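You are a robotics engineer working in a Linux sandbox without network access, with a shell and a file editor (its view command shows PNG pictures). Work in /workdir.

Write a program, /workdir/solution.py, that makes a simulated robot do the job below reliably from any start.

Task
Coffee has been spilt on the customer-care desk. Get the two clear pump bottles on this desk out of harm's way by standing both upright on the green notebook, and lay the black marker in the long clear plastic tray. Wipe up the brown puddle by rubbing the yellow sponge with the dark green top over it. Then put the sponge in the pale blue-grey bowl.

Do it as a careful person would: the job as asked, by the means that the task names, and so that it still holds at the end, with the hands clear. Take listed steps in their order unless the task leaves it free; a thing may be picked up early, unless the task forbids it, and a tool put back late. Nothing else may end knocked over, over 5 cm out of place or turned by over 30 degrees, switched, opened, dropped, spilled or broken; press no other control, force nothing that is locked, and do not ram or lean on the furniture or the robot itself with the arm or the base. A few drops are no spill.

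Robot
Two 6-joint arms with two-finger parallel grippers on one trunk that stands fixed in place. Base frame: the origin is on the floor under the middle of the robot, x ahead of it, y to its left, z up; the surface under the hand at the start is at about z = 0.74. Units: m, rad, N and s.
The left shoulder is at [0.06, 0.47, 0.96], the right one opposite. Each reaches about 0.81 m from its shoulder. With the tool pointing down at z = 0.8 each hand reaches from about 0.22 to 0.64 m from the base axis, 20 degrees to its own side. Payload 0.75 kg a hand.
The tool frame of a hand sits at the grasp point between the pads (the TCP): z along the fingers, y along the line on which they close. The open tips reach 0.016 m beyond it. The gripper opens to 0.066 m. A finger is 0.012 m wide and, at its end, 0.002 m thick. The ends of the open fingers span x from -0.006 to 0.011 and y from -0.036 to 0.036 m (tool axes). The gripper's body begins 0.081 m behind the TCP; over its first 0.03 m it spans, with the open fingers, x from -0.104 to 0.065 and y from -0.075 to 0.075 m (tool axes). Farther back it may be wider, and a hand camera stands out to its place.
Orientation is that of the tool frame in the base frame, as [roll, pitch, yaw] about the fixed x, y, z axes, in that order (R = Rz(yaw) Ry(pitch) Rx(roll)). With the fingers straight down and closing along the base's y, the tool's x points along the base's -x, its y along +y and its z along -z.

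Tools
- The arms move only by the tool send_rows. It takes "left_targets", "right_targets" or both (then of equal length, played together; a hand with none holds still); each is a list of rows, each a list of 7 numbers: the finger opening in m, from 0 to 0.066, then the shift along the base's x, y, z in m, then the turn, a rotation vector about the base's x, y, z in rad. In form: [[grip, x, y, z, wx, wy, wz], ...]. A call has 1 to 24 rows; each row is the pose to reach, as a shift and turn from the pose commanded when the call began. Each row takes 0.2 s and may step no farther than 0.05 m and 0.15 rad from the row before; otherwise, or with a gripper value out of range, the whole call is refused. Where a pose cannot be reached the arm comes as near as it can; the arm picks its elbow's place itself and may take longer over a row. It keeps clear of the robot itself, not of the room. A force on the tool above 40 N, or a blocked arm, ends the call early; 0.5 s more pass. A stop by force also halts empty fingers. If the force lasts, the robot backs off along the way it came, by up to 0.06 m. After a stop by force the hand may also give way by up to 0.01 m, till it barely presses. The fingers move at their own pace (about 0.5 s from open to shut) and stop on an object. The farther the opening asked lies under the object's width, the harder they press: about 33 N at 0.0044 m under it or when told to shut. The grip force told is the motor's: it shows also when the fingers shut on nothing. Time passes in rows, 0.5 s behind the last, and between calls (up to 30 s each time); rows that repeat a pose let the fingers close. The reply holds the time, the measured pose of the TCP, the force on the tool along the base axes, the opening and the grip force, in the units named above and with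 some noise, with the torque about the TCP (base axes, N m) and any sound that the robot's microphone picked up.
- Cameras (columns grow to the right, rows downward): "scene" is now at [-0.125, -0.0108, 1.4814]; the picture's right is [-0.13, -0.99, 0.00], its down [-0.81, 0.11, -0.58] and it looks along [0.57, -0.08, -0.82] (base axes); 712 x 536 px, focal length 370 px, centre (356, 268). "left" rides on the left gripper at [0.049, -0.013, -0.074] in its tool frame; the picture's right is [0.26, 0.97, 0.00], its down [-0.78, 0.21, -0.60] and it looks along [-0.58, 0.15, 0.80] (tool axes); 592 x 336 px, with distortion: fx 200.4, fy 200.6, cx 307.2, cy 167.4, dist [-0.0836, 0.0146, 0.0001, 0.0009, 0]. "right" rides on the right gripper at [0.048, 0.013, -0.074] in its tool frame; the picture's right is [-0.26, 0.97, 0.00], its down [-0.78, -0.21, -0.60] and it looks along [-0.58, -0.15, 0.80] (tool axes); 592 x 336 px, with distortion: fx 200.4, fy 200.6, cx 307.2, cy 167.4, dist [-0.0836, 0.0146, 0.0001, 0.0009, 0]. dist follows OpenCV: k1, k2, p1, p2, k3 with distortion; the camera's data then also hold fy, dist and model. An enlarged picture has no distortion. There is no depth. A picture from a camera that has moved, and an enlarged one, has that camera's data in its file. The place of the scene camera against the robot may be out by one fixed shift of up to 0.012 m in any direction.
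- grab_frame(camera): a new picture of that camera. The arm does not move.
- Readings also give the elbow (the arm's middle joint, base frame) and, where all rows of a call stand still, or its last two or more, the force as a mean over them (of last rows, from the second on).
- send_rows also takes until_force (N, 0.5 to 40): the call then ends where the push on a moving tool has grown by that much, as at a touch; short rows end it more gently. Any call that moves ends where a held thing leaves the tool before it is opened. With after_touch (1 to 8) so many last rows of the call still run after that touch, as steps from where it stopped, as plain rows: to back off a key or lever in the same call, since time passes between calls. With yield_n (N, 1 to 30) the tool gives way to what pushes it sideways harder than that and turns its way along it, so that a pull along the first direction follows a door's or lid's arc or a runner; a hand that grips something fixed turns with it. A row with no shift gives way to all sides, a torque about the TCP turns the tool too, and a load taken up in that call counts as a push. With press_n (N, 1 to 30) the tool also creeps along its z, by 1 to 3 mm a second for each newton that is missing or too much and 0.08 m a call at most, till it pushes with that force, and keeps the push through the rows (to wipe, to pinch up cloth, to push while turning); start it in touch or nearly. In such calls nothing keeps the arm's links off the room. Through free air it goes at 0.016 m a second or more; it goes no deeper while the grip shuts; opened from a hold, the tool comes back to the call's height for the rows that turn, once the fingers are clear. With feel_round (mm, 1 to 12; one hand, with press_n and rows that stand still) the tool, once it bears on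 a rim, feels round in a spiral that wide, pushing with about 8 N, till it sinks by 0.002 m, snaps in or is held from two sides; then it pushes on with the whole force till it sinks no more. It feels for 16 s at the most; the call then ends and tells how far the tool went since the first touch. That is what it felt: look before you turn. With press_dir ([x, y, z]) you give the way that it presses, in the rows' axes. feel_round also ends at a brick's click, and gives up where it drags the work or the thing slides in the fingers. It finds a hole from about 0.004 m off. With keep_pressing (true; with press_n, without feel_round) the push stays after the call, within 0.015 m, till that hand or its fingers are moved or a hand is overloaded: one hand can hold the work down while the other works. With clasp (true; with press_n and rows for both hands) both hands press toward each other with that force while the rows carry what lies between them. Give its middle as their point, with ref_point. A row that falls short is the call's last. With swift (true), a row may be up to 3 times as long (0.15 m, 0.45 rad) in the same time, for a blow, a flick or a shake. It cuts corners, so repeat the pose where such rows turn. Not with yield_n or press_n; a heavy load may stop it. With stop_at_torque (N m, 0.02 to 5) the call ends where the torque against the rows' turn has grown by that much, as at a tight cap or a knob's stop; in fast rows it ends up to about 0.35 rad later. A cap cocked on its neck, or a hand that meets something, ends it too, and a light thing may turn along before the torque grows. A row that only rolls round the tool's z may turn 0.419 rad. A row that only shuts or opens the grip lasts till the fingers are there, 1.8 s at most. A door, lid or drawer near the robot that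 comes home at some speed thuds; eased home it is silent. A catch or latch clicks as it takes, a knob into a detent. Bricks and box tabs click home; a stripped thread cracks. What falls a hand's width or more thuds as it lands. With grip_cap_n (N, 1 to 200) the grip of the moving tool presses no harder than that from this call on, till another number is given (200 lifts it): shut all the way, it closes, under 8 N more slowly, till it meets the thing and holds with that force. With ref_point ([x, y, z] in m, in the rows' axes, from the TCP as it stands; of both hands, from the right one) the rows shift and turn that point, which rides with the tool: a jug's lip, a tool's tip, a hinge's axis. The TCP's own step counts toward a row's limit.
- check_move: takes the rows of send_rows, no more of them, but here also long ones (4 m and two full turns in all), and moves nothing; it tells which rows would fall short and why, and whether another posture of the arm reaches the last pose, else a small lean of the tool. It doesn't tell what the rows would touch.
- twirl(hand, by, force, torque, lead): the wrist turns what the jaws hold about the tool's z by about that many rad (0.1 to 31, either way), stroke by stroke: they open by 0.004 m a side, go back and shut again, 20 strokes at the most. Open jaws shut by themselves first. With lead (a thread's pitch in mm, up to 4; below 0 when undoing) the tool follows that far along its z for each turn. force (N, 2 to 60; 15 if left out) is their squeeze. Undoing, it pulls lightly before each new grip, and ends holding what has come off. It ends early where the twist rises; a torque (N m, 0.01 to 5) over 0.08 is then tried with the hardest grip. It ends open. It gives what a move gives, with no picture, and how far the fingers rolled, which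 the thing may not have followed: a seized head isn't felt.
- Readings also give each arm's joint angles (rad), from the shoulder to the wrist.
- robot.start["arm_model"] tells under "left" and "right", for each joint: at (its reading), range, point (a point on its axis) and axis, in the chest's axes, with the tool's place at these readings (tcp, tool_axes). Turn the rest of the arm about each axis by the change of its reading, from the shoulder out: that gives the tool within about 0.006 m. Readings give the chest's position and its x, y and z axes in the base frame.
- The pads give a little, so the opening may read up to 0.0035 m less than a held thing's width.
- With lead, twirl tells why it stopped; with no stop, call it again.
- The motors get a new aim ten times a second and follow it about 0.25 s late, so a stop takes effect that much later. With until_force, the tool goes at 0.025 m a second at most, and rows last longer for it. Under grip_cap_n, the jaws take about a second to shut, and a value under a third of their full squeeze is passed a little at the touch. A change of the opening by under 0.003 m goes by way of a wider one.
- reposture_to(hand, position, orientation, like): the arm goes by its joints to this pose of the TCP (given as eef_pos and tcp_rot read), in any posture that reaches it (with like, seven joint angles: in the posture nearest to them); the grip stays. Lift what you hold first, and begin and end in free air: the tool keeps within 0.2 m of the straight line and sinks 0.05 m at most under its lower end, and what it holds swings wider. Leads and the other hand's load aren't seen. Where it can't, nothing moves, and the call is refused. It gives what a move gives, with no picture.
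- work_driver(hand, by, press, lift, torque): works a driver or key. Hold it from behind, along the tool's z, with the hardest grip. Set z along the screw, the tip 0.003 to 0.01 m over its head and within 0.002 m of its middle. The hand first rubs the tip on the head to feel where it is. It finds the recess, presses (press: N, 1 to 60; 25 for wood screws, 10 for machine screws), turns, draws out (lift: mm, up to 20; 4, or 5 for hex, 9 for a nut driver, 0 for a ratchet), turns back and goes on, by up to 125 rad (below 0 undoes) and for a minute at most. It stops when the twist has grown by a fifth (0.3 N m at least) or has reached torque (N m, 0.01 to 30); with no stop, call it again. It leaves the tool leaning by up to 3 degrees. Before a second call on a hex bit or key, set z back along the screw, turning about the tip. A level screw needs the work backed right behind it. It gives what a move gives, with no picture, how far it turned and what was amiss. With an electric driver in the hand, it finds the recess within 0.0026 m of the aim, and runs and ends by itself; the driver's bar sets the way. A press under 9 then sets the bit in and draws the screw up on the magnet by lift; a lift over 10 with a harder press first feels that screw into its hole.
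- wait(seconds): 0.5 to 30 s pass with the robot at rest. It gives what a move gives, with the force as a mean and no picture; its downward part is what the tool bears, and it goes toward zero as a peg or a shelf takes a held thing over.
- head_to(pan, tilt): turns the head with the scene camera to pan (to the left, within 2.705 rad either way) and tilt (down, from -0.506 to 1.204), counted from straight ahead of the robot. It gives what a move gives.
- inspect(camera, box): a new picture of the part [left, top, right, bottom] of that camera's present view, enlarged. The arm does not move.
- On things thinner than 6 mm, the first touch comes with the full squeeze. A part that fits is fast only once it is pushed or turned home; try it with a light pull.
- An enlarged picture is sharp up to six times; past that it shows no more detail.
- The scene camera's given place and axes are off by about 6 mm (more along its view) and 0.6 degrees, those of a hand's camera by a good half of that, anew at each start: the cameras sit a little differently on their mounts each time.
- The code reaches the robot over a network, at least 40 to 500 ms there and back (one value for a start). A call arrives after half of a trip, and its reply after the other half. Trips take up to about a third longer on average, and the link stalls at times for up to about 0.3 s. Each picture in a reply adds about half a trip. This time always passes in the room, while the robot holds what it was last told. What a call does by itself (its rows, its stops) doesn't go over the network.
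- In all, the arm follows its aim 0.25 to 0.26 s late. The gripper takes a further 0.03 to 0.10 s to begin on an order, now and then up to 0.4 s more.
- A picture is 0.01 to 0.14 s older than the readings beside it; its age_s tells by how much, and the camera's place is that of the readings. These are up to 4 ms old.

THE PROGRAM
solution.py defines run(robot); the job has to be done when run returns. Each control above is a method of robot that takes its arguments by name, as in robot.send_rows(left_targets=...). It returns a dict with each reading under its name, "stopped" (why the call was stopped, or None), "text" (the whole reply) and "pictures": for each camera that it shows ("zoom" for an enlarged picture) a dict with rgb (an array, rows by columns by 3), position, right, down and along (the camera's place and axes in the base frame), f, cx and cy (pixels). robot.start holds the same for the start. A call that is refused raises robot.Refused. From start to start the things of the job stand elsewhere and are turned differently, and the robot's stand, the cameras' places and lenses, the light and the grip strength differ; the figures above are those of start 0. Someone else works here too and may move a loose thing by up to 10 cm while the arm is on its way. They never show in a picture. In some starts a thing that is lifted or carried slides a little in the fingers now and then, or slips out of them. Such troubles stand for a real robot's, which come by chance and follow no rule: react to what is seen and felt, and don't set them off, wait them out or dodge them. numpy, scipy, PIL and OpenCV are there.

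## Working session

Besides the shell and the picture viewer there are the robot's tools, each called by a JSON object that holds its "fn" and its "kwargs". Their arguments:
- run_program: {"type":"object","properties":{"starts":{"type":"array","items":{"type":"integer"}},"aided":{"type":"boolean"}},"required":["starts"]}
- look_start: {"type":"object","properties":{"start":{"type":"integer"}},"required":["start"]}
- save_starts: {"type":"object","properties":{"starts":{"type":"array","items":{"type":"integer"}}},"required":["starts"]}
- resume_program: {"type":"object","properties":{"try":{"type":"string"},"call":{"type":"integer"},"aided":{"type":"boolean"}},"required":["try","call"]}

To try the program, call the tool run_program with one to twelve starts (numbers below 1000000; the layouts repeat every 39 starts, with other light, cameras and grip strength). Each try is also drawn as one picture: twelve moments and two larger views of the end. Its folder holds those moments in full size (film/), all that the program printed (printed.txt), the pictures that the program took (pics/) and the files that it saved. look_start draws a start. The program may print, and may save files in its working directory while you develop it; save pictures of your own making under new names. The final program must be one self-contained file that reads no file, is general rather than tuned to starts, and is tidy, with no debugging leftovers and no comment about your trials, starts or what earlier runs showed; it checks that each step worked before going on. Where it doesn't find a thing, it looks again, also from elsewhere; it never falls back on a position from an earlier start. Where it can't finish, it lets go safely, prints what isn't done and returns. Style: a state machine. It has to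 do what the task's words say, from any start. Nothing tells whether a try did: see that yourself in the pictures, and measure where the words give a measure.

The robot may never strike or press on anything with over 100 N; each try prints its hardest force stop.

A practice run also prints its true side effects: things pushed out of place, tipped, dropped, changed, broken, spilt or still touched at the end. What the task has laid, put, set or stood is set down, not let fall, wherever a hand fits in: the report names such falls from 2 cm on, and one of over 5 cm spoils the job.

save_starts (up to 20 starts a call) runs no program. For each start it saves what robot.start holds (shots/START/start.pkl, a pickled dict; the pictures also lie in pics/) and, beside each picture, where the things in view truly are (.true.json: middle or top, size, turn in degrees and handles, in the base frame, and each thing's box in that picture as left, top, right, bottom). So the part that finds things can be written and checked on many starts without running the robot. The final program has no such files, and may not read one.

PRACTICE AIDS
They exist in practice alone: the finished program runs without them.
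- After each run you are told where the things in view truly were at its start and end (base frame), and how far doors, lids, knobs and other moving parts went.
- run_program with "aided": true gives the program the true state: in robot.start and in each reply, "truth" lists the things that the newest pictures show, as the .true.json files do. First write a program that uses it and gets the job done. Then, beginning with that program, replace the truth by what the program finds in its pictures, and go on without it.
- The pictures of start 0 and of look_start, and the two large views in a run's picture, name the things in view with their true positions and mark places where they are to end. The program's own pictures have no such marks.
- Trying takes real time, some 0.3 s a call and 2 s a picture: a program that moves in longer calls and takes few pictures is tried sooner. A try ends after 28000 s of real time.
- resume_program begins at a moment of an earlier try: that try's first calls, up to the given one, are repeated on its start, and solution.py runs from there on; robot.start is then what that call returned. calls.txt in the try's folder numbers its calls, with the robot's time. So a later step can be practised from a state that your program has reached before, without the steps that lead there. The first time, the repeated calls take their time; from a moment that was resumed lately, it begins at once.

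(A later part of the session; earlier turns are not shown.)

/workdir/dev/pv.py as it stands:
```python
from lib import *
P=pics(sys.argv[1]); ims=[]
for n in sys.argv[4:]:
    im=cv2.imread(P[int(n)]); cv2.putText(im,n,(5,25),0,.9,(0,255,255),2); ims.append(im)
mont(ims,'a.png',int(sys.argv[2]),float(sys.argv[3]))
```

```bash
cd /workdir; sed -n 105,195p runs/056_start1041/calls.txt | cut -c1-120; ls runs/056_start1041/pics | grep png | tr '\n' ' '
```

```text
105 179.4 s send_rows
106 179.5 s inspect
107 179.7 s inspect
108 189.9 s send_rows
109 190.1 s inspect
110 195.6 s send_rows
111 195.7 s inspect
112 195.9 s inspect
113 208.8 s send_rows
114 208.9 s inspect
115 209.2 s inspect
116 210.4 s grab_frame
117 213.1 s send_rows
118 213.2 s grab_frame
119 215.5 s send_rows
120 217.2 s send_rows
121 217.3 s grab_frame
122 220.4 s send_rows
123 222.3 s send_rows
124 223.9 s send_rows
125 225.1 s send_rows
126 227.2 s send_rows
127 227.3 s inspect
128 233.5 s send_rows
129 234.3 s send_rows
130 234.4 s inspect
131 237.0 s send_rows
132 238.6 s send_rows
133 241.0 s send_rows
134 242.7 s send_rows
135 244.3 s send_rows
136 245.9 s send_rows
137 247.6 s send_rows
138 249.2 s send_rows
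139 250.9 s send_rows
140 252.5 s send_rows
141 253.5 s send_rows
142 256.2 s send_rows
143 260.0 s send_rows
144 260.1 s inspect
145 260.3 s inspect
146 270.1 s send_rows
147 270.2 s inspect
148 270.5 s grab_frame
149 273.2 s send_rows
150 273.3 s grab_frame
151 275.4 s send_rows
152 275.5 s grab_frame
153 278.9 s send_rows
154 282.2 s send_rows
155 282.3 s grab_frame
156 287.9 s send_rows
157 289.0 s send_rows
158 291.8 s send_rows
159 293.9 s send_rows
160 294.9 s send_rows
161 298.8 s send_rows
162 301.1 s send_rows
163 303.3 s send_rows
164 305.2 s send_rows
165 307.0 s send_rows
166 308.7 s send_rows
167 314.1 s send_rows
168 319.5 s send_rows
169 323.0 s send_rows
170 325.0 s send_rows
171 325.2 s inspect
172 330.6 s send_rows
173 330.7 s inspect
174 331.2 s inspect
175 335.8 s send_rows
176 337.6 s send_rows
177 339.5 s send_rows
178 341.4 s send_rows
179 343.2 s send_rows
180 344.9 s send_rows
181 346.1 s send_rows
182 351.5 s send_rows
183 357.0 s send_rows
184 361.7 s send_rows
185 361.9 s grab_frame
186 364.1 s send_rows
187 368.4 s send_rows
188 368.5 s inspect
189 368.8 s inspect
190 374.7 s inspect
000_left.png 000_right.png 000_scene.png 001_left.png 004_right.png 010_scene.png 011_zoom.png 012_zoom.png 015_zoom.png 016_zoom.png 020_left.png 022_left.png 027_left.png 028_zoom.png 032_left.png 033_zoom.png 034_zoom.png 037_left.png 039_left.png 042_left.png 044_left.png 047_left.png 049_left.png 052_left.png 054_left.png 055_zoom.png 068_zoom.png 069_zoom.png 072_zoom.png 073_zoom.png 077_right.png 079_right.png 081_right.png 082_zoom.png 086_right.png 088_right.png 091_right.png 092_zoom.png 093_zoom.png 095_right.png 098_right.png 100_right.png 102_right.png 105_right.png 107_right.png 109_right.png 112_right.png 114_right.png 116_right.png 117_zoom.png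 129_zoom.png 130_zoom.png 133_zoom.png 135_zoom.png 136_zoom.png 139_zoom.png 140_zoom.png 141_right.png 143_right.png 146_right.png 153_zoom.png 157_zoom.png 173_zoom.png 174_zoom.png 176_zoom.png 177_right.png 179_right.png 182_right.png 185_right.png 204_zoom.png 206_zoom.png 207_zoom.png 220_right.png 223_zoom.png 224_zoom.png 225_zoom.png 
```

```bash
cd /workdir/dev; python pv.py 056_start1037 3 0.7 27 32 35 36 37 48; cp a.png b.png;  python pv.py 056_start1041 4 0.5 11 68 129 135 139 173 206 223
```

```text
Traceback (most recent call last):
  File "/workdir/dev/pv.py", line 4, in <module>
    im=cv2.imread(P[int(n)]); cv2.putText(im,n,(5,25),0,.9,(0,255,255),2); ims.append(im)
                  ~^^^^^^^^
KeyError: 27
Traceback (most recent call last):
  File "/workdir/dev/pv.py", line 4, in <module>
    im=cv2.imread(P[int(n)]); cv2.putText(im,n,(5,25),0,.9,(0,255,255),2); ims.append(im)
                  ~^^^^^^^^
KeyError: 11
```

View /workdir/dev/b.png

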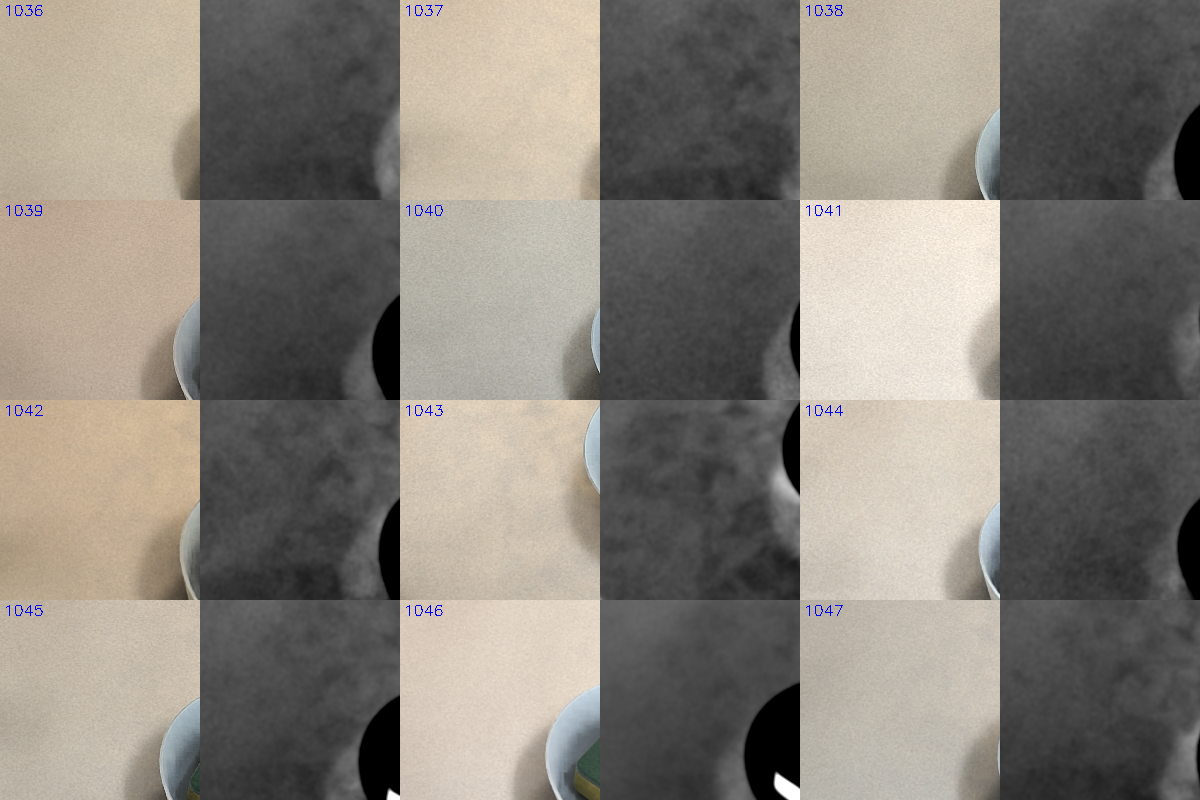

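View /workdir/dev/a.png

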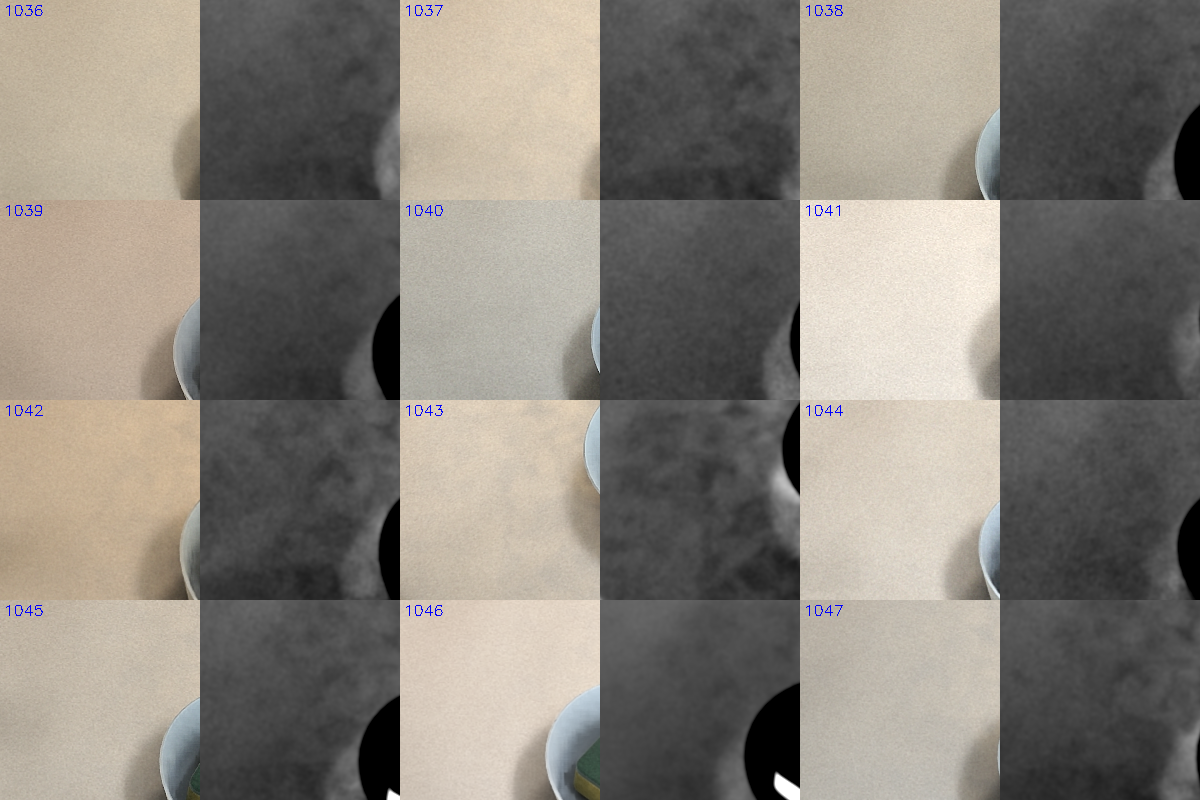

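```bash
cd /workdir/dev; python pv.py 056_start1037 3 0.7 22 26 28 9 29 38 && cp a.png b.png;  python pv.py 056_start1041 4 0.5 9 106 109 111 114 144 173 188
```

```text
(no output)
```

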